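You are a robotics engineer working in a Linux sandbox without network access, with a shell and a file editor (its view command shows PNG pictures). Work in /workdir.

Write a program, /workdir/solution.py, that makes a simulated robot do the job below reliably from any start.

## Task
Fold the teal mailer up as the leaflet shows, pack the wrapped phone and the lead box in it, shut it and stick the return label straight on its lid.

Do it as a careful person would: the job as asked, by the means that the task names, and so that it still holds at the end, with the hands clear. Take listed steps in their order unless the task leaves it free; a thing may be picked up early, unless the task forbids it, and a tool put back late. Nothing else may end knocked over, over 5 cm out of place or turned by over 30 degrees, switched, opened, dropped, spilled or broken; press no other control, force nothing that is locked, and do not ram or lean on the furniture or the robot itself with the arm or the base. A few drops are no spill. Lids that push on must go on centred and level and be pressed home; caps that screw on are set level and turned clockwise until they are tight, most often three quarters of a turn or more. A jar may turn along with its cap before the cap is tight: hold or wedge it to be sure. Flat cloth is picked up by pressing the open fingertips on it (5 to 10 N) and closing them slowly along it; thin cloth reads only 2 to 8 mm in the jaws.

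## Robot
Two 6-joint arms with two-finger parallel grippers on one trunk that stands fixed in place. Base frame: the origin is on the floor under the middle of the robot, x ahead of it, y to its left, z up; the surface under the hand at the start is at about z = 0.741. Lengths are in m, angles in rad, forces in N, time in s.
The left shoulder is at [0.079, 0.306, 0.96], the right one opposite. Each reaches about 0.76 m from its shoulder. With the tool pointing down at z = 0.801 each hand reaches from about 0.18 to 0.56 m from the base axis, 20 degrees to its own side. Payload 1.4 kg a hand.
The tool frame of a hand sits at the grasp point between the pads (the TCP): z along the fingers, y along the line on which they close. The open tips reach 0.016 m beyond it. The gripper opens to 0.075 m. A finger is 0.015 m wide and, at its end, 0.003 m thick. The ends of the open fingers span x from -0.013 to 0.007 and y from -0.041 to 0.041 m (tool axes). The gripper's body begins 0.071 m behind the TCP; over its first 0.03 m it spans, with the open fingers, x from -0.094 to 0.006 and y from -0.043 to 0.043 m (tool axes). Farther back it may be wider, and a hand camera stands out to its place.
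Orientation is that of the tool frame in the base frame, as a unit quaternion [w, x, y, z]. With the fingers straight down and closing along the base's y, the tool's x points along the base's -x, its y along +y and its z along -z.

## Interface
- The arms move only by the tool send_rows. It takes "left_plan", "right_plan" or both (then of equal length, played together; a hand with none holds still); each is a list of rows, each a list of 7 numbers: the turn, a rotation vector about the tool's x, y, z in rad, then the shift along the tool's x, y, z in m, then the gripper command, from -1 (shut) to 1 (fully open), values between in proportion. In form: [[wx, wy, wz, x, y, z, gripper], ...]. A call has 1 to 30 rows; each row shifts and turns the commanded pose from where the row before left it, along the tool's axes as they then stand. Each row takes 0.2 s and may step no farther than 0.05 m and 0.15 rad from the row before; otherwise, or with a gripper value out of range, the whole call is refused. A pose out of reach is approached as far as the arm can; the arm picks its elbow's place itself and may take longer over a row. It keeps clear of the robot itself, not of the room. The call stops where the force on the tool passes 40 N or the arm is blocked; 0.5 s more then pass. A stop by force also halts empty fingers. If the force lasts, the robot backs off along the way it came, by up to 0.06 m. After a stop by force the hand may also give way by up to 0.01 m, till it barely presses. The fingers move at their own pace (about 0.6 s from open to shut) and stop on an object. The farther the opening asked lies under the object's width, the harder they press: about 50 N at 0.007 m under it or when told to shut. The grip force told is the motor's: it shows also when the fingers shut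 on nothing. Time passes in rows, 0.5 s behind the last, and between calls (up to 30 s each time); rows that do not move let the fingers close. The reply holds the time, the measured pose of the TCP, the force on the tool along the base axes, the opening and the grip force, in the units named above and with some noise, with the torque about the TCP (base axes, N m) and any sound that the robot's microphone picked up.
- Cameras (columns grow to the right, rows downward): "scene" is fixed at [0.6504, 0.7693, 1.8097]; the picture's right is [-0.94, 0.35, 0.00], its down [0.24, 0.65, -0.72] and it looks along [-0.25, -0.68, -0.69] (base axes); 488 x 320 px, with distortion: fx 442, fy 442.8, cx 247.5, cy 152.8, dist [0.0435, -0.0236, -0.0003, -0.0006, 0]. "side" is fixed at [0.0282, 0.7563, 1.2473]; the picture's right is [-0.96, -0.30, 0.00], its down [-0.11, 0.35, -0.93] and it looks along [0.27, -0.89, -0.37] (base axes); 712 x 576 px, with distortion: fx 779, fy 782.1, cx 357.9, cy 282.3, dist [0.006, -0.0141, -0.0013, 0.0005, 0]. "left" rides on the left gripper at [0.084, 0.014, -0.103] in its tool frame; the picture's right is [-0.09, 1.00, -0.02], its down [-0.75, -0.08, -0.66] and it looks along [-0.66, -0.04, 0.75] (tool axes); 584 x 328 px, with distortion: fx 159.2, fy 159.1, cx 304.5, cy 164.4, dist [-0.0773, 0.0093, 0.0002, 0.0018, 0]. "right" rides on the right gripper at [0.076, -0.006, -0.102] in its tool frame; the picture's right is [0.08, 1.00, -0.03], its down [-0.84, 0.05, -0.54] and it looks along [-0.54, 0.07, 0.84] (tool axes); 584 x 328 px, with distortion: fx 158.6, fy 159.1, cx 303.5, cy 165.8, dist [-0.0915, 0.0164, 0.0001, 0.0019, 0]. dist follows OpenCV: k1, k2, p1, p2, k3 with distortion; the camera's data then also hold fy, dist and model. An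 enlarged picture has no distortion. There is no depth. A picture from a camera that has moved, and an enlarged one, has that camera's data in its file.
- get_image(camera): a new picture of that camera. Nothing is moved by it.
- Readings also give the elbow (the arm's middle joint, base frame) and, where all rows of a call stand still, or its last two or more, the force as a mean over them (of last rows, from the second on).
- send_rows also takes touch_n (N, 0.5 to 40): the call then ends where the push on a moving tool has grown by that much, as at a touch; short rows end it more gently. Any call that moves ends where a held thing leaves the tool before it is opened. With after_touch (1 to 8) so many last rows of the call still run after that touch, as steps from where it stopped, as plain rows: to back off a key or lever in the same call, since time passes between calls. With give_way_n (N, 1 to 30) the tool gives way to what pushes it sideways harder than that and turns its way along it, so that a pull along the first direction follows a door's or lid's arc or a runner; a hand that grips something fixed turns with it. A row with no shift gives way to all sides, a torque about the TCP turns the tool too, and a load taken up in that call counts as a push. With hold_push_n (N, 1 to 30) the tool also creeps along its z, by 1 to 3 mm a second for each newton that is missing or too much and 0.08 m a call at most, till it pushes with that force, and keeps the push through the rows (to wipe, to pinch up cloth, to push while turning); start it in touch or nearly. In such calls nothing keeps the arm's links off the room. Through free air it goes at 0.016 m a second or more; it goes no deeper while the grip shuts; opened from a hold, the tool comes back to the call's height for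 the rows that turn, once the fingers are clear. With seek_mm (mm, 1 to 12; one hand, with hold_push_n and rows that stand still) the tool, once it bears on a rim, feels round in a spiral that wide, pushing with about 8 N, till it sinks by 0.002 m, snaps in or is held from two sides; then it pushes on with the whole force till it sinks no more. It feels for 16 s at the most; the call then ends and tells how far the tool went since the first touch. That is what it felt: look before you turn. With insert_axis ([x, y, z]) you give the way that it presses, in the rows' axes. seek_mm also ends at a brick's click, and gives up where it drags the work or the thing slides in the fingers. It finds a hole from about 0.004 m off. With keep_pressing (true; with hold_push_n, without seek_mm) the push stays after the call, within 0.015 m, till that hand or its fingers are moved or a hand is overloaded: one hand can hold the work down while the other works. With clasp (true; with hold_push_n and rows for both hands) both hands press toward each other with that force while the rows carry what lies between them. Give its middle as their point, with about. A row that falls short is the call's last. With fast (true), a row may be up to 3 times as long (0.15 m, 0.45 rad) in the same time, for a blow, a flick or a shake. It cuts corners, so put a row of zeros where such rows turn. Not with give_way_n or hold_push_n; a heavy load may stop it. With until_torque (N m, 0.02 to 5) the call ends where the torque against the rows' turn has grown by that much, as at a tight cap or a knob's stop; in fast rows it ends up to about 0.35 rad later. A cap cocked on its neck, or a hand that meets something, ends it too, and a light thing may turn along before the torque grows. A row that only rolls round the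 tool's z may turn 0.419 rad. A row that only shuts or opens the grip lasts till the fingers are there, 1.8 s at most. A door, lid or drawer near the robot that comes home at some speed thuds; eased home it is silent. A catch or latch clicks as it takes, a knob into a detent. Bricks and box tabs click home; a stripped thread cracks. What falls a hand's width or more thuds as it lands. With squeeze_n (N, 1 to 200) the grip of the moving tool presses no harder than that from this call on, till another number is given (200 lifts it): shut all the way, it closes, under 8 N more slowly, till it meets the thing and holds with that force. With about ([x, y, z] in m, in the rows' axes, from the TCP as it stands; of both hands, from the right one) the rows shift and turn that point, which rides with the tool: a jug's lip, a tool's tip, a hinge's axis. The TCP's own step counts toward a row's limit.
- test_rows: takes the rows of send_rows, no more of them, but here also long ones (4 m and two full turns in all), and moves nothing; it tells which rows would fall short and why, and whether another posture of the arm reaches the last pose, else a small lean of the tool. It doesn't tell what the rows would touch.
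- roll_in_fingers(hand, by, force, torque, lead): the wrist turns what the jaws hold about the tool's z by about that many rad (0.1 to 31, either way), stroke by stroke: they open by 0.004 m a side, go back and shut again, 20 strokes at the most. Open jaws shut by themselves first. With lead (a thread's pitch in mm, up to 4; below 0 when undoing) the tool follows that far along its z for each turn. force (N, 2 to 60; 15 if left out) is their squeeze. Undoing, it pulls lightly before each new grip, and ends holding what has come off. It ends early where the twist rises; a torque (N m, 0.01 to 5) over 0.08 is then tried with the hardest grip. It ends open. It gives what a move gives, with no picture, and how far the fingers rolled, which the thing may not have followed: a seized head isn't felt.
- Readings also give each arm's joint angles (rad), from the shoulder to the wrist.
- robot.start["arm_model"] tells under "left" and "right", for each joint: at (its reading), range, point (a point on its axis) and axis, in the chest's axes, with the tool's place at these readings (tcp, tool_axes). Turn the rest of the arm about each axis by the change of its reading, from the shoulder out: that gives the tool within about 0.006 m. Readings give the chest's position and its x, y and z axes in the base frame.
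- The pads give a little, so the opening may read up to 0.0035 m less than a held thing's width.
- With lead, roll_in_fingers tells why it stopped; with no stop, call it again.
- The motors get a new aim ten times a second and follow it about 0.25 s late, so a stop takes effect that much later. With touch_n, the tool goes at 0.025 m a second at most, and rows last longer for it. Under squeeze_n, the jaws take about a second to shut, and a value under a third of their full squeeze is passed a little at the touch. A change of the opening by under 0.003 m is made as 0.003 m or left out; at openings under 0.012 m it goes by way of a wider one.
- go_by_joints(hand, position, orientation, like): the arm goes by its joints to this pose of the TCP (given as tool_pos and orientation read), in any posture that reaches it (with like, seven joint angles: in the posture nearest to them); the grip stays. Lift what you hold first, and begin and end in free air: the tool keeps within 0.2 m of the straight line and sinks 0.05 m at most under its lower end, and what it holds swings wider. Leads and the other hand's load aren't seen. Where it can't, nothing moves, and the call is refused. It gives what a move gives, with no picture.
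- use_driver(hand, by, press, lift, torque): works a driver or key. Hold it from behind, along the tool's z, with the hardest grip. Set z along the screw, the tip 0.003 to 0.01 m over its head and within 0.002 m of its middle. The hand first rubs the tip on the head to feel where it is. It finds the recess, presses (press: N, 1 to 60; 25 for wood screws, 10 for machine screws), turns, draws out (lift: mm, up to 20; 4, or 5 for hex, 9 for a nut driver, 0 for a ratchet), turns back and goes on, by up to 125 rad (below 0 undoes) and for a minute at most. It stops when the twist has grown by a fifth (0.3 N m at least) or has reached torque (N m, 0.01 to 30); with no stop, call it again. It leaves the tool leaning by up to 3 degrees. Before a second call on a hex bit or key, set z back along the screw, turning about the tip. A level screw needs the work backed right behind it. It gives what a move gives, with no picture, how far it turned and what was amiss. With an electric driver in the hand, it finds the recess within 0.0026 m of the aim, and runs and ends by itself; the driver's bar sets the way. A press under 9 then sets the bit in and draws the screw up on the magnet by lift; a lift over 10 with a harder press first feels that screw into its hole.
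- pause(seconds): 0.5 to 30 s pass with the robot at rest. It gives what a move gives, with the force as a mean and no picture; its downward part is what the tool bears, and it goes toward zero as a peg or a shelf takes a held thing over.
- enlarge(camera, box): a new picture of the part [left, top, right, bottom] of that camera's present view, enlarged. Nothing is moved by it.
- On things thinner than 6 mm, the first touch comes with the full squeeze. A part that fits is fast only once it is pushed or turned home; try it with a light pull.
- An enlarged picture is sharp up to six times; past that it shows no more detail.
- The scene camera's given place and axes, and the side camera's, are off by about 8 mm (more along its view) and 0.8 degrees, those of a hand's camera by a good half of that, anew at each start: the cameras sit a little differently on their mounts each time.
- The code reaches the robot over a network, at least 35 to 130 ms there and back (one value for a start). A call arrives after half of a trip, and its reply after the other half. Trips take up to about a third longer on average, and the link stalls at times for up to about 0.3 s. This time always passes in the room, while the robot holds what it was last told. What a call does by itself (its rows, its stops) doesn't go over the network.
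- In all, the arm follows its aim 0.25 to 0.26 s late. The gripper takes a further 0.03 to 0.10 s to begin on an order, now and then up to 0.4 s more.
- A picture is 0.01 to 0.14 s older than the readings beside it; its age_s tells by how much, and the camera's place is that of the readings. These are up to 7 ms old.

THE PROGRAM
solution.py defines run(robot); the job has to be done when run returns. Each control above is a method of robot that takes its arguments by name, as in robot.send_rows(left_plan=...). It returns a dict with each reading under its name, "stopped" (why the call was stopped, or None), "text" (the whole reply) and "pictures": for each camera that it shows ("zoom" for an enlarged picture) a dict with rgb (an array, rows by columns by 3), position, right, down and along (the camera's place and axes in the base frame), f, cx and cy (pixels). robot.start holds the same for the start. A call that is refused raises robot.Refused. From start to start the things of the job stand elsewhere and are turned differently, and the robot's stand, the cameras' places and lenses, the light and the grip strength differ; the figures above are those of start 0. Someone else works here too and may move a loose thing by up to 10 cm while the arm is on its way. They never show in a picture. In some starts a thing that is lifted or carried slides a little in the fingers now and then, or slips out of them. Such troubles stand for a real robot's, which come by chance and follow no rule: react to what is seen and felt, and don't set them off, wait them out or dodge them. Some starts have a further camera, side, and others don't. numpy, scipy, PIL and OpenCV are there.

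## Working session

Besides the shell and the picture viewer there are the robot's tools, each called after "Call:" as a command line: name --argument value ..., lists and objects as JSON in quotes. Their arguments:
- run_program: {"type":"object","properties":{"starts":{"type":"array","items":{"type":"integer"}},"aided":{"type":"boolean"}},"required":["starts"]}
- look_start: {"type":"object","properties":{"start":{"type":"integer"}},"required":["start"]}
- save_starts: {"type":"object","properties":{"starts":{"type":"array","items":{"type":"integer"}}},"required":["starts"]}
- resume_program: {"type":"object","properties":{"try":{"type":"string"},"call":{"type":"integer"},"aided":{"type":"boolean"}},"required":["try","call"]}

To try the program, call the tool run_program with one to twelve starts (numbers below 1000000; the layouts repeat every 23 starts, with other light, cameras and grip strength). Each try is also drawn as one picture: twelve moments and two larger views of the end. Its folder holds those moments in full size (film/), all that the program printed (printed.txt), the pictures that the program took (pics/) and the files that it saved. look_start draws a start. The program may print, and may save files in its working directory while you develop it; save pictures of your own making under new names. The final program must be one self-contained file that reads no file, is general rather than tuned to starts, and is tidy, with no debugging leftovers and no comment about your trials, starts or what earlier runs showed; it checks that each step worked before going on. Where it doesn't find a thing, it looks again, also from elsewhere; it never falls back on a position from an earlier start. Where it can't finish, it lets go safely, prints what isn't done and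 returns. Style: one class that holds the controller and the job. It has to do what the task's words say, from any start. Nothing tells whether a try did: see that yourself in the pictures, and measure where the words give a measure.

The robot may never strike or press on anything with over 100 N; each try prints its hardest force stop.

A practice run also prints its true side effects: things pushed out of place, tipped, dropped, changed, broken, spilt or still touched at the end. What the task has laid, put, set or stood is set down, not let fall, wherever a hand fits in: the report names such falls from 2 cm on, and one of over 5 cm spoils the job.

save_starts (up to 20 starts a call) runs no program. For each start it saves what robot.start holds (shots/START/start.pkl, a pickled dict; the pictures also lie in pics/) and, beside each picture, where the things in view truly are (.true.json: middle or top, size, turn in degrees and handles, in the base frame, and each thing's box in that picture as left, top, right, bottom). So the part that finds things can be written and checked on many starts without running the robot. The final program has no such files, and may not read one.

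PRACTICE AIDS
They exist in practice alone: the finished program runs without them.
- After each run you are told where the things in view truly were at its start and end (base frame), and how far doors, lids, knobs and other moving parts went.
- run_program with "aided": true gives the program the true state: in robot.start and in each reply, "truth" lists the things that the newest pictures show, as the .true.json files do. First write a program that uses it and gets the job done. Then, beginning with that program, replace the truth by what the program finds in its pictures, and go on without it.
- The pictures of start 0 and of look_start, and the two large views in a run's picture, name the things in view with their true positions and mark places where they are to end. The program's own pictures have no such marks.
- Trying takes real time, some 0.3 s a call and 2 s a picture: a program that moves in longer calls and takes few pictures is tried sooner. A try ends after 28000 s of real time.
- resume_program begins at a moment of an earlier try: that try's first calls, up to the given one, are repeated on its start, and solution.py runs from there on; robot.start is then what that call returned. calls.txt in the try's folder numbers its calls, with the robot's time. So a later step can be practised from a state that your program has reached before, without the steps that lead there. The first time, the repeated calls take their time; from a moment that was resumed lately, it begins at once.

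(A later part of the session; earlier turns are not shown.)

```bash
cd /workdir; cat src/f_label.py src/g_job.py
```

```text
    # ------------------------------------------------------------ the label

    def fit_label(self, views, top, reach=12):
        """The pose near a guess at which the label's outline is palest inside, and the share of it that is."""
        rim = lattice((-30, -45, 0), (30, 45, 0), 3)
        outward = np.trunc(rim / (30, 45, 1))
        rim, outward = (part[abs(outward).sum(1) == 1] for part in (rim, outward))
        for reach in (reach, reach / 4, reach / 16):
            steps = np.linspace(-reach, reach, 11)
            tops = np.array([top @ pose((u, v, 0), rz(turn)) for u, v, turn in product(steps, repeat=3)])
            lines = np.array([rim + side * max(0.8, reach / 5) * outward for side in (-1, 1)])
            points = np.einsum("tij,snj->stni", tops[:, :3, :3], lines) + tops[:, None, :3, 3]
            shades = [self.sample(view.rgb[..., 0], self.project(view, points)) for view in views]
            contrast = np.nan_to_num([(inside - outside) / (inside + 10) for inside, outside in shades])
            best = contrast.clip(-0.1, 0.5).mean((0, 2)).argmax()
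            top = tops[best]
        return top, (contrast[:, best].max(0) > 0.15).mean()

    def find_label(self):
        """The label's pose on its feeder, with v running from the free end into the feeder."""
        doubted = []
        for _ in range(4):
            self.survey("right", [LABEL], doubted[1:])
            top = pose(self.places[LABEL][:3, 3], rz(wrap(heading(self.places[LABEL]), 180) - 90))
            above = [pose(top[:3, 3] + (-40, 0, 90), rz(-90) @ rx(back) @ DOWN) for back in (10, 0, 20, 30)]
            self.fly("right", Aim(min(above, key=lambda spot: round(self.shortfall("right", spot))), OPEN), 160)
            top, share = self.fit_label([self.view("right", footprint(top, (100, 130, 0)))], top)
            self.lerr(top, 'found %.2f' % share)
            if share > 0.6:
                return top
            doubted.append(self.places[LABEL])
        raise Unfinished("the return label's outline could not be made out")

    @staticmethod
    def on_label(top, grip, pitch, v=-33, w=0, gap=0):
        """An aim with the fingers above and below a label's near end; the grip is the hand's swing and roll."""
        return Aim(top @ pose((0, v, w), rx(90 - pitch) @ ry(grip[0]) @ rz(grip[1]) @ DOWN), gap)

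    def pitches(self, top, grip, least):
        """The pitches, from the least up, at which the right hand reaches a label's near end."""
        return (pitch for pitch in range(least, 50, 5) if all(
            self.shortfall("right", self.on_label(top, grip, pitch, v, w).pose) < 1 for v, w in ((-58, 0), (-33, 50))))

    def laying(self, top, grip, pitch, slope, lift=0):
        """An aim at which the pinched label slopes down to where its far end is to lie, or to a lift over that."""
        return self.on_label(top, grip, pitch, 45 - 78 * cos(slope), 78 * sin(slope) + lift)

    def plan_pinch(self, top):
        """The flattest grip and pitch with which the right hand gets to the label, and on to the lid.

        A hand that swings far to the left is in the left arm's way, so that is the last choice.
        """
        goal, options = self.box @ LABEL_SEAT, []
        for grip in product((0, -15, 15, -30, 30, 45), (90, -90)):
            (swing, roll), last = grip, next(self.pitches(goal, grip, 20), None)
            awkward = abs(swing) / 8 - roll / 30 + 40 * (swing < -15)
            options += [(max(15, first) + last / 2 + awkward, grip, first, last)
                        for first in self.pitches(top, grip, 10) if last]
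        for _, grip, first, last in sorted(options):
            way = self.flight(self.arms["right"].goal, self.on_label(top, grip, first, -60), 150)
            way += self.flight(self.on_label(top, grip, first).pose, self.on_label(goal, grip, last, -60), 155)
            if self.passable("right", way):
                return grip, first
        raise Unfinished("the return label is out of reach")

    def take_label(self):
        """Pinch the label's free end and lift it off its feeder; the grip that holds it."""
        hand, top = "right", self.find_label()
        grip, pitch = self.plan_pinch(top)
        self.note('grip', grip, pitch)
        self.fly(hand, self.on_label(top, grip, pitch, -60, 0, 26), 150)
        self.settle(hand)
        self.move(hand, self.on_label(top, grip, pitch, gap=26), speed=30)
        self.settle(hand)
        self.grip(hand, 13)
        self.squeeze(hand, LABEL.squeeze)
        self.arms[hand].source = self.arms[hand].goal
        self.move(hand, self.on_label(top, grip, pitch, w=10), self.on_label(top, grip, pitch, -35, 60), speed=25)
        return grip

    def aim_label(self, grip):
        """Hang the label over the lid and see how it sits in the fingers; the pitch and seat to aim for, or None."""
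        source = self.arms["right"].goal
        for _ in range(3):
            goal = self.box @ LABEL_SEAT
            pitch = next(self.pitches(goal, grip, 20), 50)
            self.fly("right", self.laying(goal, grip, pitch, pitch + 8, 14), 155)
            self.settle("right")
            self.fly("left", self.at("left", -60, 40, 150, 15, 0, 90, OPEN), 150)
            if not self.has_moved("left"):
                break
            self.ready("left")
            self.fly("right", Aim(source), 155)
            self.look(hands=["left"])
            self.put_in_place()
        hanging = goal @ pose((0, 45, 14), rx(-pitch - 8)) @ pose((0, -45, 1))
        seen, share = self.fit_label([self.view("left", footprint(hanging, (100, 130, 0)))], hanging)
        self.lab('hanging %d %.2f %s %.1f gap %.1f' % (pitch, share, (inv(hanging) @ seen)[:2, 3], heading(inv(hanging) @ seen), self.opening("right")));self.snap('left', footprint(hanging, (100, 130, 0)))
        return (pitch, goal @ inv(seen) @ hanging) if share > 0.45 else None

    def lay_label(self, grip, pitch, seat):
        """Lay the label on the lid from its far end, hold it while the fingers slide off, and press it all over."""
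        def pad(v, w, force=0, gap=0, lean=(25, 0, 90)):
            return self.at("left", -LABEL_SEAT[0, 3], v, w, *lean, gap, push=(0, 0, -force))

        self.move("right", self.laying(seat, grip, pitch, pitch + 8, 14),
                  *[self.laying(seat, grip, pitch, slope) for slope in (pitch + 8, 18, 10, 3)], speed=15)
        self.move("left", pad(35, 75))
        self.move("left", pad(35, 57), pad(35, 57, 3), pad(35, 66), pad(9, 66), pad(9, 57), pad(9, 57, 4), speed=30)
        self.lab('pressed')
        self.move("right", self.on_label(seat, grip, pitch, w=8))
        self.release("right", 13)
        self.move("right", self.on_label(seat, grip, pitch, -70, 11, 13), speed=15)
        self.ready("right")
        self.let_go("left")
        for gap, way in ((14, -1), (44, 1)):
            self.move("left", *[pad(v, w, force, gap, (0, 20, 0)) for v in way * np.arange(-40, 41, 10)
                                for w, force in ((68, 0), (57, 0), (57, 4), (57, 4), (68, 0))], speed=40)

    def stick_label(self):
        for _ in range(3):
            self.ready("left")
            grip = self.take_label()
            aim = self.aim_label(grip)
            if aim:
                return self.lay_label(grip, *aim)
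        raise Unfinished("the return label could not be taken from its feeder")

    def inspect(self):
        """See that the lid is still shut and the label straight on it, and take the hands away."""
        self.fly("left", self.at("left", -20, 10, 130, 5, 22, 0, OPEN), 110)
        self.look(hands=["left"])
        goal = self.box @ LABEL_SEAT
        seen, share = self.fit_label([self.view("left", footprint(goal, (100, 130, 0)))], goal)
        self.snap('left', footprint(goal, (200, 130, 0)))
        self.ready(*HANDS)
        self.look("lid")
        self.lab('end %.2f %s %.1f' % (share, (inv(goal) @ seen)[:2, 3], heading(inv(goal) @ seen)))
        if self.folds["lid"] < 85:
            raise Unfinished("the lid has sprung open")
        if share < 0.5 or distance(seen, goal) > 12:
            raise Unfinished("the return label does not lie straight on the lid")

    # ------------------------------------------------------------ the job

    def withdraw(self):
        """Put back what the hands carry, open them and draw them back."""
        for hand, arm in self.arms.items():
            source = arm.source
            if source is not None:
                self.fly(hand, Aim(raised(source, 20)), 120)
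            self.move(hand, arm.goal if source is None else source, speed=50)
            self.release(hand, np.clip(self.opening(hand) + 8, 30, OPEN))
            if source is not None:
                self.move(hand, source @ pose((0, 0, -35)), speed=50)
        self.ready(*HANDS)

    def attempt(self, action, *arguments):
        """Do something; False, with the hands drawn back and the mailer found anew, if that was disturbed."""
        try:
            action(*arguments)
        except (Disturbed, OutOfReach) as why:
            self.note('DISTURBED', why)
            self.withdraw()
            self.look()
            return False
        return True

    def insist(self, fold, least, *arguments):
        """Make a fold, and make it again till the look that ends it shows its hinges at their least angles."""
        tries, smooth = 0, True
        while any(self.folds[name] < angle for name, angle in least.items()):
            if tries == 5:
                raise Unfinished(f"the {' and the '.join(least)} would not stay folded")
            self.put_in_place(35 if smooth else 15)
            smooth = self.attempt(fold, *arguments)
            tries += 1

    def make_room(self):
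        """Choose where to fold, clear of the feeder, and free that place."""
        self.report()
        feeder = footprint(self.find_label() @ pose((0, 37, 0)), (120, 118, 0))
        self.park("right")
        x, _, z = self.box[:3, 3]
        near, y = np.clip(350, x - 55, max(x + 10, 285)), np.clip(feeder[:, 1].max() + 290, 15, 53)
        self.bench, self.far_bench = pose((near, y, z), rz(-90)), pose((428, y + 55, z), rz(-90))
        self.clear_away(y + 295)
        self.ready(*HANDS)
        self.look()
        self.put_in_place(10)

    def fold_back_wall(self):
        self.insist(self.raise_back_wall, {"back wall": 30})
        self.bench = self.far_bench
        self.put_in_place(10)
        self.insist(self.crease_back_wall, {"back wall": 78})

    def fold_front_wall(self):
        self.insist(self.raise_front_wall, {"front wall": 30})
        self.insist(self.crease_front_wall, {"front wall": 68})

    def fold_all_ears(self):
        for hand in HANDS:
            self.insist(self.fold_ears, {hand + " back ear": EAR_FOLD, hand + " front ear": EAR_FOLD}, hand)

    def fold_sides(self):
        for hand in HANDS:
            self.insist(self.fold_side, {hand + " wall top": 85}, hand)
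        self.folds.update({"front wall": 89, "back wall": 90})

    def contains(self, thing):
        return (abs((inv(self.box) @ self.places[thing])[:2, 3]) < (70, 50)).all()

    def pack(self):
        """Lay the phone on the mailer's floor and the lead box on the phone."""
        level = CARD
        for thing in (PHONE, LEAD_BOX):
            level, tries = level + thing.size[2], 0
            while not self.contains(thing):
                if tries == 5:
                    raise Unfinished(f"the {thing.name} could not be laid in the mailer")
                tries += 1
                self.put_in_place()
                self.attempt(self.put_in, thing, level)
                self.things()
                self.ready(*HANDS)
                self.look()

    def fold_flaps(self):
        for hand in HANDS:
            self.insist(self.fold_wing, {hand + " lid wing": 85}, hand)
        self.put_in_place(15)
        self.insist(self.crease_tuck, {"tuck flap": 35})

    def shut(self):
        self.insist(self.shut_lid, {"lid": 85})

    def work(self):
        """Do the job's steps in their order; where one cannot be done, let go and tell what is left."""
        steps = {"find the mailer": self.calibrate,
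                 "make room for it": self.make_room,
                 "fold up the back wall": self.fold_back_wall,
                 "fold up the front wall": self.fold_front_wall,
                 "turn in the ears": self.fold_all_ears,
                 "roll the sides home": self.fold_sides,
                 "pack the phone and the lead box": self.pack,
                 "fold the lid's wings and tuck flap": self.fold_flaps,
                 "shut the lid": self.shut,
                 "stick on the return label": self.stick_label,
                 "check the parcel": self.inspect}
        for index, step in enumerate(steps.values()):
            try:
                if not any(self.attempt(step) for _ in range(3)):
                    raise Unfinished("a hand met something again and again")
            except (Unfinished, self.robot.Refused) as reason:
                print(f"Stopped: {reason}. Not done: {', '.join(list(steps)[index:])}.")
                with suppress(Unfinished, self.robot.Refused):
                    self.withdraw()
                return
        print("The mailer is folded, packed, shut and labelled.")
```

```bash
cd /workdir; cat src/b_ctl.py
```

```text
    # ------------------------------------------------------------ kinematics

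    def set_up_arm(self, hand):
        model = self.reply["arm_model"][hand]
        chest = np.array(self.reply["chest position"])
        axes = np.array(model["axis"])[JOINTS]
        camera = self.robot.get_image(camera=hand)["pictures"][hand]
        self.arms[hand] = SimpleNamespace(
            zero=np.array(model["at"])[JOINTS], limits=np.array(model["range"])[JOINTS].T,
            points=1e3 * (np.array(model["point"])[JOINTS] + chest), axes=axes / norm(axes, axis=1)[:, None],
            tool=pose(1e3 * (model["tcp"] + chest), squared(model["tool_axes"])) @ TIP,
            mount=inv(self.read_pose(hand)) @ self.camera_pose(camera),
            lens=(camera["f"], np.array([camera["cx"], camera["cy"]]), np.array(camera["rgb"].shape[1::-1])),
            errors=np.zeros((5, 6)), base=np.eye(4), gap=OPEN, source=None)
        self.resync(hand)

    def read_pose(self, hand):
        w, x, y, z = self.reply[hand + "_orientation"]
        axes = Rotation.from_quat([x, y, z, w]).as_matrix()
        return pose(1e3 * np.array(self.reply[hand + "_tool_pos"]), axes) @ TIP

    def read_joints(self, hand):
        return np.array(self.reply[hand + "_joint angles"])[JOINTS]

    def resync(self, hand):
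        """Take the arm's measured state as the commanded one, as the robot does after a stop."""
        arm = self.arms[hand]
        arm.command, arm.joints, arm.sent = self.read_pose(hand), self.read_joints(hand), self.read_joints(hand)
        arm.sense, arm.push, arm.astray = np.zeros(6), np.zeros(3), False
        arm.goal = self.tip(hand)

    def chain(self, hand, joints):
        """The pose of an ideal arm's hand, and a point and the direction of each joint's axis."""
        arm = self.arms[hand]
        turn, shift, points, axes = np.eye(3), np.zeros(3), np.zeros((6, 3)), np.zeros((6, 3))
        for i in range(6):
            points[i], axes[i] = turn @ arm.points[i] + shift, turn @ arm.axes[i]
            turn = turn @ rot(arm.axes[i] * (joints[i] - arm.zero[i]))
            shift = points[i] - turn @ arm.points[i]
        return pose(shift, turn) @ arm.tool, points, axes

    def jacobian(self, hand, joints):
        frame, points, axes = self.chain(hand, joints)
        return np.vstack([np.cross(axes, frame[:3, 3] - points).T, axes.T])

    def error_terms(self, hand, joints, sense):
        """What the joints' errors are proportional to: one, load, travel, way of the last move."""
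        frame, points, axes = self.chain(hand, joints)
        centres = np.vstack([(points[1:-1] + points[2:]) / 2, apply(frame, (-40, 0, -106))])
        load = np.zeros(6)
        for i in range(1, 6):
            moment = LINK_MASS[i - 1:] @ (centres[i - 1:] - points[i])
            load[i] = 9.81e-3 * (axes[i, 1] * moment[0] - axes[i, 0] * moment[1])
        return np.array([np.ones(6), load, joints - self.arms[hand].zero, sense])

    def tip(self, hand, joints=None):
        """Where the hand truly is at these joint readings (the present ones if left out)."""
        arm = self.arms[hand]
        joints = self.read_joints(hand) if joints is None else joints
        offsets = (arm.errors[:4] * self.error_terms(hand, joints, arm.sense)).sum(0)
        return arm.base @ self.chain(hand, joints + offsets)[0]

    def rough_joints(self, hand, goal):
        mirror = np.array([1, SIDE[hand], 1])
        wrist = mirror * (apply(goal, WRIST) - self.arms[hand].points[0])
        swing = np.arctan2(wrist[1], wrist[0])
        x, _, z = (mirror * goal[:3, :3].T) @ rot([0, 0, swing])
        pitch = np.arctan2(z[0], -z[2])
        level = -np.array([np.cos(pitch), 0, np.sin(pitch)])
        return [swing, 0.4, 2, np.pi - 2.4 - pitch, np.arccos(z[1]), np.arctan2(x @ np.cross(z, level), x @ level)]

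    def solve(self, hand, goal, joints=None):
        """Joint readings that put the hand at a pose; at a joint's limit the orientation gives way."""
        arm = self.arms[hand]
        low, high = arm.limits[0] + 0.05, arm.limits[1] - 0.05
        low[2] = 0.7 * STRETCHED
        joints = np.clip(self.rough_joints(hand, goal) if joints is None else joints, low, high)
        weight = np.array([1, 1, 1, 30, 30, 30])
        for _ in range(30):
            now = self.tip(hand, joints)
            miss = weight * np.r_[(goal - now)[:3, 3], log(goal[:3, :3] @ now[:3, :3].T)]
            slope = weight[:, None] * self.jacobian(hand, joints)
            for _ in range(2):
                step = np.linalg.solve(slope.T @ slope + np.eye(6), slope.T @ miss)
                slope = slope * ~((joints <= low) & (step < 0) | (joints >= high) & (step > 0))
            joints = np.clip(joints + step / max(1, abs(step).max() / 0.4), low, high)
            if abs(step).max() < 1e-3:
                break
        return joints

    @staticmethod
    def bulk(aim):
        """Points on a hand's fingers, body and camera."""
        finger = FINGER + (0, aim.gap / 2, 0)
        return apply(aim.pose, np.vstack([finger, finger * (1, -1, 1), HAND_BODY]))

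    def shortfall(self, hand, goal, push=(0, 0, 0)):
        """By how many mm plus degrees a pose lies beyond easy reach, or too near the robot's stand."""
        joints = self.solve(hand, goal)
        miss = untwist(inv(goal) @ self.tip(hand, joints))
        frame, points, _ = self.chain(hand, joints + push @ self.jacobian(hand, joints)[:3] / STIFFNESS)
        cramped = max(0, 25 - clearance(apply(frame, HAND_BODY), *STAND), 78 - clearance(points[3:4], *STAND))
        return norm(miss[:3]) + np.degrees(norm(miss[3:]) + max(0, STRETCHED - joints[2])) + cramped

    # ------------------------------------------------------------ motion

    def call(self, control, **arguments):
        self.reply = getattr(self.robot, control)(**arguments)
        self.clicks += self.reply["text"].count("click")

    def move(self, hand, *aims, speed=100):
        self.move_both({hand: aims}, speed)

    def move_both(self, paths, speed=100):
        """Take hands through aims on straight lines, in step; nothing moves if one of them is out of reach."""
        states = {hand: dict(vars(self.arms[hand])) for hand in paths}
        tracks = {hand: [] for hand in paths}
        try:
            for aims in zip(*paths.values()):
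                legs = {hand: aim if isinstance(aim, Aim) else Aim(aim) for hand, aim in zip(paths, aims)}
                count = max(self.row_count(hand, aim, speed) for hand, aim in legs.items())
                for hand, aim in legs.items():
                    tracks[hand] += self.track(hand, aim, count)
        except OutOfReach:
            for hand, state in states.items():
                vars(self.arms[hand]).update(state)
            raise
        self.send({hand: self.commands(track) for hand, track in tracks.items()})

    def row_count(self, hand, aim, speed):
        arm = self.arms[hand]
        change = untwist(inv(arm.goal) @ aim.pose)
        stroke = 0 if aim.gap is None else abs(aim.gap - arm.gap)
        return int(np.ceil(max(0.5, norm(change[:3]) / (0.2 * speed), stroke / min(20, 0.4 * speed),
                               norm(change[3:]) / min(0.13, 0.05 + speed / 2500), norm(aim.push - arm.push) / 4)))

    def track(self, hand, aim, count):
        """Joints, their step, the extra command against friction and load, and the gap, row by row."""
        arm = self.arms[hand]
        start, first = arm.goal, arm.joints
        gap = arm.gap if aim.gap is None else aim.gap
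        wide = norm(log(start[:3, :3].T @ aim.pose[:3, :3])) > 1.2
        last = self.solve(hand, aim.pose) if wide else None
        rows = []
        for share in np.arange(1, count + 1) / count:
            goal = blend(start, aim.pose, share)
            if wide and share < 1:
                goal[:3, :3] = self.tip(hand, first + share * (last - first))[:3, :3]
            step = self.solve(hand, goal, arm.joints) - arm.joints if not np.allclose(start, aim.pose) else np.zeros(6)
            arm.joints = arm.joints + step
            if norm((self.tip(hand, arm.joints) - goal)[:3, 3]) > 25:
                raise OutOfReach(f"a place is out of the {hand} arm's reach")
            arm.sense = np.clip(arm.sense + np.clip(step / 0.0015, -1.2, 1.2), -1, 1)
            push = arm.push + share * (aim.push - arm.push)
            extra = arm.sense * DEAD_BAND + push @ self.jacobian(hand, arm.joints)[:3] / STIFFNESS
            rows.append((arm.joints, step, extra, arm.gap + share * (gap - arm.gap)))
        arm.goal, arm.gap, arm.push = aim.pose, gap, np.array(aim.push, float)
        return rows

    @staticmethod
    def commands(track):
        """Commanded joints and gaps; the wrist is led by its lag, and each call is eased out."""
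        rows = []
        for k, (joints, step, extra, gap) in enumerate(track):
            if k == len(track) - 1 or len(rows) % 30 == 28:
                rows += [(joints + extra - (0.3 - LAG * 2 / 3) * step, gap), (joints + extra, gap)]
            else:
                rows.append((joints + extra + LAG * (step + track[k + 1][1]) / 2, gap))
        return rows

    def send(self, plans):
        """Play commanded joints and gaps as rows; go on where a row falls short or a grip is lost."""
        rows, marks = {hand: [] for hand in plans}, []
        for index, steps in enumerate(zip(*plans.values())):
            starts, ends = {hand: self.arms[hand].command @ inv(TIP) for hand in plans}, {}
            for hand, (joints, _) in zip(plans, steps):
                low, high = self.arms[hand].limits
                self.arms[hand].sent = np.clip(joints, low + 0.015, high - 0.015)
                self.arms[hand].command = self.chain(hand, self.arms[hand].sent)[0]
                ends[hand] = self.arms[hand].command @ inv(TIP)
            changes = [untwist(inv(starts[hand]) @ ends[hand]) for hand in plans]
            parts = 1 + int(max(max(norm(c[:3]) / 49, norm(c[3:]) / 0.149) for c in changes))
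            stops = [{hand: blend(starts[hand], ends[hand], k / parts) for hand in plans} for k in range(parts + 1)]
            for before, after in zip(stops, stops[1:]):
                marks.append((index, after))
                for hand, (_, gap) in zip(plans, steps):
                    change = untwist(inv(before[hand]) @ after[hand])
                    rows[hand].append(np.r_[change[3:], change[:3] / 1e3, 2 * gap / OPEN - 1].clip(-1, 1).tolist())
        for k in range(0, len(marks), 30):
            self.call("send_rows", **{hand + "_plan": rows[hand][k:k + 30] for hand in plans})
            slip = re.search(r"row (\d+).*left the tool", self.reply["text"])
            short = re.search(r"(left|right) hand out of reach.*?row (\d+)", self.reply["text"])
            if slip:
                index, rest = marks[k + int(slip[1]) - 1][0], {}
                for hand, arm in self.arms.items():
                    arm.command = self.read_pose(hand)
                    rest[hand] = plans.get(hand, [(arm.sent, arm.gap)] * (marks[-1][0] + 1))[index:]
                return self.send(rest)
            if self.reply["stopped"]:
                for hand in HANDS:
                    self.resync(hand)
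                raise Disturbed("a hand met something")
            if short:
                index, reached = marks[k + int(short[2]) - 1]
                for hand in plans:
                    self.arms[hand].command, self.arms[hand].astray = reached[hand] @ TIP, True
                return self.send({hand: plan[index + 1:] for hand, plan in plans.items()})

    def settle(self, hand, tolerance=1.2):
        """Work off what friction has left between a free hand and its goal."""
        arm = self.arms[hand]
        trim = np.zeros(6)
        for _ in range(7):
            miss = arm.joints - self.read_joints(hand)
            if norm(self.jacobian(hand, arm.joints)[:3] @ miss) < tolerance:
                break
            sense = np.where(abs(miss) > 0.002, np.sign(miss), arm.sense)
            trim = np.where(sense == arm.sense, trim + 0.8 * miss * (abs(miss) > 0.002), 0).clip(-0.03, 0.03)
            arm.sense = sense
            self.send({hand: [(arm.joints + sense * DEAD_BAND + trim, arm.gap)] * 2})

    def grip(self, hand, gap):
        arm = self.arms[hand]
        self.move(hand, Aim(arm.goal, gap, arm.push))

    def squeeze(self, hand, force, gap=0):
        """Close the fingers with a limited force."""
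        self.arms[hand].gap = gap
        self.call("send_rows", **{hand + "_plan": [[0] * 6 + [2 * gap / OPEN - 1]] * 2}, squeeze_n=force)

    def release(self, hand, gap):
        self.squeeze(hand, 200, gap)
        self.arms[hand].source = None

    def opening(self, hand):
        return 1e3 * self.reply[hand + "_finger_gap"]

    def wait(self, seconds):
        self.call("pause", seconds=seconds)

    def at(self, hand, u, v, w, out=0, back=0, roll=0, gap=0, finger=0, push=(0, 0, 0)):
        """An aim in the mailer's frame, mirrored for the left hand, so that u runs to the hand's own side.

        The wrist leans by `out` to that side and by `back` toward the front; `roll` turns the camera
        to that side. The place is that of the outer (finger 1) or inner (-1) pad's end, or of their middle.
        """
        sign = SIDE[hand]
        frame = self.box @ pose((sign * u, v, w), ry(sign * out) @ rx(back) @ rz(sign * roll) @ DOWN)
        return Aim(frame @ pose((0, sign * finger * gap / 2, 0)), gap,
                   self.box[:3, :3] @ np.multiply(push, (sign, 1, 1)))

    def recommand(self, hand):
        """Make the robot's commanded pose for a free hand the one reckoned here, if the two have parted."""
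        arm = self.arms[hand]
        if not arm.astray and norm((self.tip(hand) - arm.goal)[:3, 3]) < 12:
            return
        self.note('astray', hand, arm.astray, (self.tip(hand) - arm.goal)[:3, 3])
        tool = arm.command @ inv(TIP)
        try:
            self.call("go_by_joints", hand=hand, like=np.insert(arm.sent, 2, 0).tolist(),
                      position=(tool[:3, 3] / 1e3).tolist(),
                      orientation=np.roll(Rotation.from_matrix(tool[:3, :3]).as_quat(), 1).tolist())
        except self.robot.Refused as why:
            self.note('refused', why)
            arm.command = self.chain(hand, self.read_joints(hand) + arm.sense * DEAD_BAND)[0]
        arm.astray = False

    def flight(self, start, aim, height):
        """The aims that lead up to a height over the table, across, and down to an aim."""
        over = [raised(frame, max(0, self.box[2, 3] + height - frame[2, 3])) for frame in (start, aim.pose)]
        return [Aim(over[0]), Aim(over[1], aim.gap), aim]

    def fly(self, hand, aim, height):
        arm = self.arms[hand]
        aims = self.flight(arm.goal, aim, height)
        if not np.allclose(aims[0].pose, arm.goal) or arm.push.any():
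            self.move(hand, aims[0], speed=200)
        self.recommand(hand)
        self.move(hand, *aims, speed=200)
        if arm.astray:
            self.recommand(hand)

    def passable(self, hand, aims):
        """Whether the robot finds that a hand would get through some aims; nothing moves."""
        arm = self.arms[hand]
        state = dict(vars(arm))
        try:
            track = [row for aim in aims for row in self.track(hand, aim, self.row_count(hand, aim, 200))]
        except OutOfReach:
            return False
        finally:
            vars(arm).update(state)
        stops = [arm.command] + [self.chain(hand, track[round(k)][0])[0] for k in np.linspace(0, len(track) - 1, 30)]
        changes = [untwist(TIP @ inv(before) @ after @ inv(TIP)) for before, after in zip(stops, stops[1:])]
        try:
            answer = self.robot.test_rows(**{hand + "_plan": [[*c[3:], *c[:3] / 1e3, 0] for c in changes]})["text"]
        except self.robot.Refused as why:
            self.note('refused', why)
            return False
        self.note(answer[:150])
        return "every row is in reach" in answer

    def rest_pose(self, hand):
        sign = SIDE[hand]
        return pose((330, -30 - 290 * sign, self.box[2, 3] + 210), rz(-90) @ ry(20 * sign) @ rx(10) @ DOWN)

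    def park(self, hand):
        self.fly(hand, Aim(self.rest_pose(hand)), 180)
```

```bash
cd /workdir; cat src/a_head.py
```

```text
"""Fold the teal mailer, pack it, shut it and stick the return label on its lid.

Lengths are in mm and angles in degrees, except joint angles and rotation vectors (rad).
The mailer's frame lies in the middle of its base: u to the right, v toward the lid, w up.
A hand's pose is that of the point between its fingertips.
"""
import re
from collections import namedtuple
from contextlib import suppress
from itertools import product
from types import SimpleNamespace

import cv2
import numpy as np
from numpy.linalg import inv, norm
from scipy.optimize import least_squares
from scipy.spatial.transform import Rotation

# ---------------------------------------------------------------- geometry


def sin(degrees):
    return np.sin(np.radians(degrees))


def cos(degrees):
    return np.cos(np.radians(degrees))


def rot(vector):
    return cv2.Rodrigues(np.array(vector, float))[0]


def log(matrix):
    return Rotation.from_matrix(matrix).as_rotvec()


def rx(degrees):
    return rot([np.radians(degrees), 0, 0])


def ry(degrees):
    return rot([0, np.radians(degrees), 0])


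def rz(degrees):
    return rot([0, 0, np.radians(degrees)])


def pose(place=(0, 0, 0), axes=np.eye(3)):
    frame = np.eye(4)
    frame[:3, :3], frame[:3, 3] = axes, place
    return frame


def twist(six):
    return pose(six[:3], rot(six[3:6]))


def untwist(frame):
    return np.r_[frame[:3, 3], log(frame[:3, :3])]


def apply(frame, points):
    return np.asarray(points, float) @ frame[:3, :3].T + frame[:3, 3]


def squared(axes):
    """The rotation nearest to three rounded axes."""
    left, _, right = np.linalg.svd(np.array(axes, float).T)
    return left @ right


def heading(frame):
    return np.degrees(np.arctan2(frame[1, 0], frame[0, 0]))


def wrap(degrees, period=360):
    return (degrees + period / 2) % period - period / 2


def distance(first, second):
    """How far two poses on the table lie apart; a degree counts as 3 mm."""
    return max(norm((first - second)[:2, 3]), 3 * abs(heading(inv(first) @ second)))


def blend(first, second, share):
    turn = log(first[:3, :3].T @ second[:3, :3])
    return pose(first[:3, 3] + share * (second - first)[:3, 3], first[:3, :3] @ rot(share * turn))


def raised(frame, height):
    return pose((0, 0, height)) @ frame


def lattice(low, high, spacing):
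    return np.array(list(product(*[np.linspace(a, b, 1 + int(np.ceil((b - a) / spacing))) for a, b in zip(low, high)])))


def clearance(points, top, size):
    """How far points stay from a cuboid that is given by the pose of its top; below 0 inside it."""
    beyond = abs(apply(inv(top), points) + (0, 0, size[2] / 2)) - np.divide(size, 2)
    return (norm(np.maximum(beyond, 0), axis=1) + np.minimum(beyond.max(1), 0)).min()


def footprint(top, size):
    return apply(top, lattice((-size[0] / 2, -size[1] / 2, -size[2]), (size[0] / 2, size[1] / 2, -size[2]), 15))


# ---------------------------------------------------------------- the robot

HANDS = ("left", "right")
SIDE = {"left": -1, "right": 1}
OTHER = {"left": "right", "right": "left"}
JOINTS = [0, 1, 3, 4, 5, 6]
TIP = pose((0, 0, 16))
WRIST = (-44, 0, -182)
OPEN = 75
STAND = pose((0, 0, 850)), (286, 720, 850)  # the top and the size of what the arms stand on
STRETCHED = 0.55  # the elbow's angle where the arm is all but straight
DOWN = np.array([[0., -1, 0], [-1, 0, 0], [0, 0, -1]])  # in u, v, w: the camera toward the robot
STIFFNESS = np.array([80, 80, 80, 10, 10, 10]) * 1e3  # N mm / rad
DEAD_BAND = np.array([7, 19, 13, 12, 14, 13]) * 1e-3  # rad by which friction holds a joint back
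LAG = np.array([0, 0, 0, 0.45, 0.45, 0.45])  # rows by which the wrist trails the other joints
LINK_MASS = np.array([1.47, 0.98, 0.47, 0.4, 0.6])
# Usual size of an arm's errors: joint zeros, sag per N m, gear scale, backlash, camera mount.
ERROR_SIZE = np.array([[0.03] * 6, [0.003] * 3 + [0.02] * 3, [0.008] * 6, [0.002] * 6,
                       [4] * 3 + [0.008] * 3])

# Where a hand looks at the blank from to learn these errors: u, v, w, lean out, lean back, roll.
POSTURES = [(130, 60, 150, 20, 0, 0), (190, 20, 75, 10, 0, 30), (60, 40, 110, -5, 5, 0), (0, 70, 130, 10, 30, -15),
            (70, 110, 150, 35, 25, 10), (60, 50, 100, 55, 10, 0), (150, 70, 80, 50, -15, 20),
            (60, 70, 140, 35, -20, 70), (120, 60, 90, 10, 0, 95), (40, 40, 150, 10, 30, 80),
            (110, 20, 90, 25, 45, 60), (170, 60, 170, 25, 10, 40)]


def shape_finger():
    """Points on the two faces of a finger, which widens and thickens from its tip on."""
    lengths, points = (0, 14, 28, 47, 61, 70), []
    for length in np.arange(0, 71, 3.5):
        width = np.interp(length, lengths, (6, 18, 30, 47, 70, 98))
        thickness = np.interp(length, lengths, (2.3, 4.5, 6.7, 14, 20, 24))
        points += product(np.linspace(-width, 6, 2 + int(width / 10)), (0, thickness), [-length])
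    return np.array(points)


FINGER = shape_finger()
HAND_BODY = np.vstack([lattice((-98, -41, -108), (6, 41, -86), 25), lattice((-70, -26, -210), (-18, 26, -130), 26),
                       lattice((70, -25, -150), (103, 25, -112), 40)])

Aim = namedtuple("Aim", "pose gap push", defaults=(None, (0, 0, 0)))
View = namedtuple("View", "pose f centre rgb teal vote")

# ---------------------------------------------------------------- the mailer

CARD = 0.75  # half the card's thickness
EAR_FOLD = 77  # an ear that is folded less than this stands in the way of its side
Panel = namedtuple("Panel", "parent hinge outward outline")


def cut_blank():
    """The panels of the flat blank, parents first."""
    def across(half):
        return half + [(-u, v) for u, v in half[::-1]]

    def along(half):
        return half + [(u, -v) for u, v in half[::-1]]

    ear = [(88.5, 58.5), (135.8, 58.5), (140, 62.6), (140, 96.5), (114.8, 110.5), (88.5, 112.2)]
    wing = [(82.5, 116.6), (91, 117.7), (99.3, 121.5), (107.5, 128.1), (115.7, 136.9), (124, 148.6),
            (132.3, 162.6), (132.3, 201.3), (82.5, 219.3)]
    front = [(88.5, -56), (88.5, -113.6), (10.5, -113.6), (9, -108.5), (5.2, -104.5), (1, -103.2)]
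    tuck = [(78.3, 224), (78.3, 255), (76.8, 263.3), (72.6, 270.1), (65.7, 274.7), (57.5, 276.3)]
    panels = {
        "base": Panel(None, (0, 0), (0, 0), across([(90.8, -56), (90.8, 56)])),
        "front wall": Panel("base", (0, -56), (0, -1), across(front)),
        "back wall": Panel("base", (0, 56), (0, 1), across([(88.5, 56), (88.5, 114)])),
        "lid": Panel("back wall", (0, 114), (0, 1), across([(82.5, 114), (82.5, 224)])),
        "tuck flap": Panel("lid", (0, 224), (0, 1), across(tuck))}
    for side, sign in SIDE.items():
        for name, parent, outline in (
                ("front ear", "front wall", [(u, -v) for u, v in ear]),
                ("back ear", "back wall", ear),
                ("lid wing", "lid", wing),
                ("outer wall", "base", along([(90.8, 56.7), (148.7, 56.7)])),
                ("wall top", side + " outer wall", along([(148.7, 53.8), (153.6, 53.8)])),
                ("inner wall", side + " wall top", along([(153.6, 53.5), (209.4, 50.5)]))):
            outline = [(sign * u, v) for u, v in outline]
            panels[f"{side} {name}"] = Panel(parent, outline[0], (sign, 0), outline)
    return panels


PANELS = cut_blank()
NAMES = list(PANELS)


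def panel_frames(folds):
    """For each panel, the motion that takes it from the flat blank to where the folds put it."""
    frames = {None: np.eye(4)}
    for name, panel in PANELS.items():
        turn = rot(np.radians(folds.get(name, 0)) * np.array([panel.outward[1], -panel.outward[0], 0]))
        hinge = np.array([*panel.hinge, 0])
        frames[name] = frames[panel.parent] @ pose(hinge - turn @ hinge, turn)
    return np.array([frames[name] for name in NAMES])


def hangs_on(name, other):
    return name is not None and (name == other or hangs_on(PANELS[name].parent, other))


def draw_blank():
    chart = np.full((1200, 1200), 255, np.uint8)
    for index, panel in enumerate(PANELS.values()):
        cv2.fillPoly(chart, [np.int32(np.round(np.array(panel.outline) * 2 + 600))], index)
    return chart


CHART = draw_blank()
CARRIES = np.array([[hangs_on(name, other) for name in NAMES] for other in NAMES])


def panel_at(points):
    """The index of the panel at points of the flat blank, 255 beside it."""
    cell = np.clip(points[..., :2] * 2 + 600.5, 0, 1199).astype(int)
    return CHART[cell[..., 1], cell[..., 0]]


def sample_edges(spacing=5):
    """Points on the panels' outlines: place, tangent, outward normal, panel, hinge (0 if cut)."""
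    rows = []
    for index, panel in enumerate(PANELS.values()):
        corners = np.c_[panel.outline, np.zeros(len(panel.outline))]
        sense = np.sign(cv2.contourArea(np.float32(panel.outline), True))
        for start, end in zip(corners, np.roll(corners, -1, 0)):
            count = int(norm(end - start) / spacing)
            for k in range(count):
                place = start + (end - start) * (k + 0.5) / count
                tangent = (end - start) / norm(end - start)
                outward = sense * np.cross(tangent, [0, 0, 1])
                beyond = int(panel_at(place + outward))
                rows.append((place, tangent, outward, index, 0 if beyond == 255 else max(index, beyond)))
    return SimpleNamespace(**dict(zip(("place", "tangent", "outward", "panel", "hinge"),
                                      map(np.array, zip(*rows)))))


EDGES = sample_edges()


# ---------------------------------------------------------------- the loose things


def closing(image, size):
    return cv2.morphologyEx(image, cv2.MORPH_CLOSE, cv2.getStructuringElement(cv2.MORPH_ELLIPSE, (size, size)))


def pink(rgb):
    redness = (rgb[..., 0] - rgb[..., 1]) / (rgb[..., 0] + rgb[..., 1] + 60)
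    redness -= np.median(np.r_[0, redness[(rgb.min(2) > 60) & (abs(redness) < 0.1)]])
    return closing(np.uint8(redness > 0.6 * np.median(np.r_[0.15, redness[redness > 0.1]])), 25)


def printed(rgb):
    """Where there is print with something pale all round it."""
    paper = closing(rgb, 13) + 10
    level = paper[..., :2].min(2)
    even = cv2.erode(level, np.ones((7, 7))) > 0.8 * cv2.dilate(level, np.ones((7, 7)))
    pale = (level > 70) & (level > 0.72 * paper[..., :2].max(2))
    return closing(np.uint8(even & pale & (rgb[..., 0] + 10 < 0.92 * paper[..., 0])), 7)


def white(rgb):
    """Where it is paler than anything nearby, print aside, and something dark is not far."""
    level = closing(rgb.min(2), 21)
    palest, darkest = cv2.dilate(level, np.ones((41, 41))), cv2.erode(level, np.ones((81, 81)))
    return cv2.morphologyEx(np.uint8((level > 0.8 * palest) & (level > 1.7 * darkest + 10)), cv2.MORPH_OPEN,
                            cv2.getStructuringElement(cv2.MORPH_ELLIPSE, (17, 17)))


# A thing is known by a mark on its top: a test for the mark's pixels, and the mark's length and width.
Thing = namedtuple("Thing", "name size mark mark_size squeeze")
PHONE = Thing("wrapped phone", (138, 58, 17), pink, (141, 64), 20)
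LEAD_BOX = Thing("lead box", (85, 45, 20), printed, (58, 17), 8)
LABEL = Thing("return label", (90, 60, 75), white, (88, 58), 15)
LOW_CARRY, HIGH_CARRY = 35, 80  # how high a thing is carried: over the other one, over the mailer's walls
LABEL_SEAT = pose((20, 0, 57))  # on the shut mailer
# Where a hand looks for things from: x, y to its own side, height over their tops, lean out, lean back, roll.
LOOKOUTS = [(320, 170, 150, -25, 0, 90), (410, 250, 180, -25, 10, 105), (290, 350, 190, -5, 10, 105),
            (400, 290, 190, -10, 20, 45), (460, 300, 150, -25, 0, 75), (340, 270, 155, 10, 12, 0),
            (310, 140, 180, 20, -5, -90), (450, 130, 190, 10, 10, -90)]


class Unfinished(Exception):
    """A step of the job could not be done."""


class OutOfReach(Unfinished):
    """An arm cannot follow a path."""


class Disturbed(Unfinished):
    """A hand met something, or the mailer was moved while a hand was on its way to it."""


class Packer:
    """The controller of both arms, their sight, and the job."""

    def __init__(self, robot):
        self.robot = robot
        self.reply = robot.start
        self.clicks = 0
        self.arms = {}
        for hand in HANDS:
            self.set_up_arm(hand)
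        self.box = pose((360, -40, 741), rz(-90))  # the mailer's pose; at first the middle of the search for it
        self.bench = self.far_bench = None  # where it is folded, and where once its back wall is up
        self.folds = dict.fromkeys(NAMES, 0.0)
        self.places = {}
```

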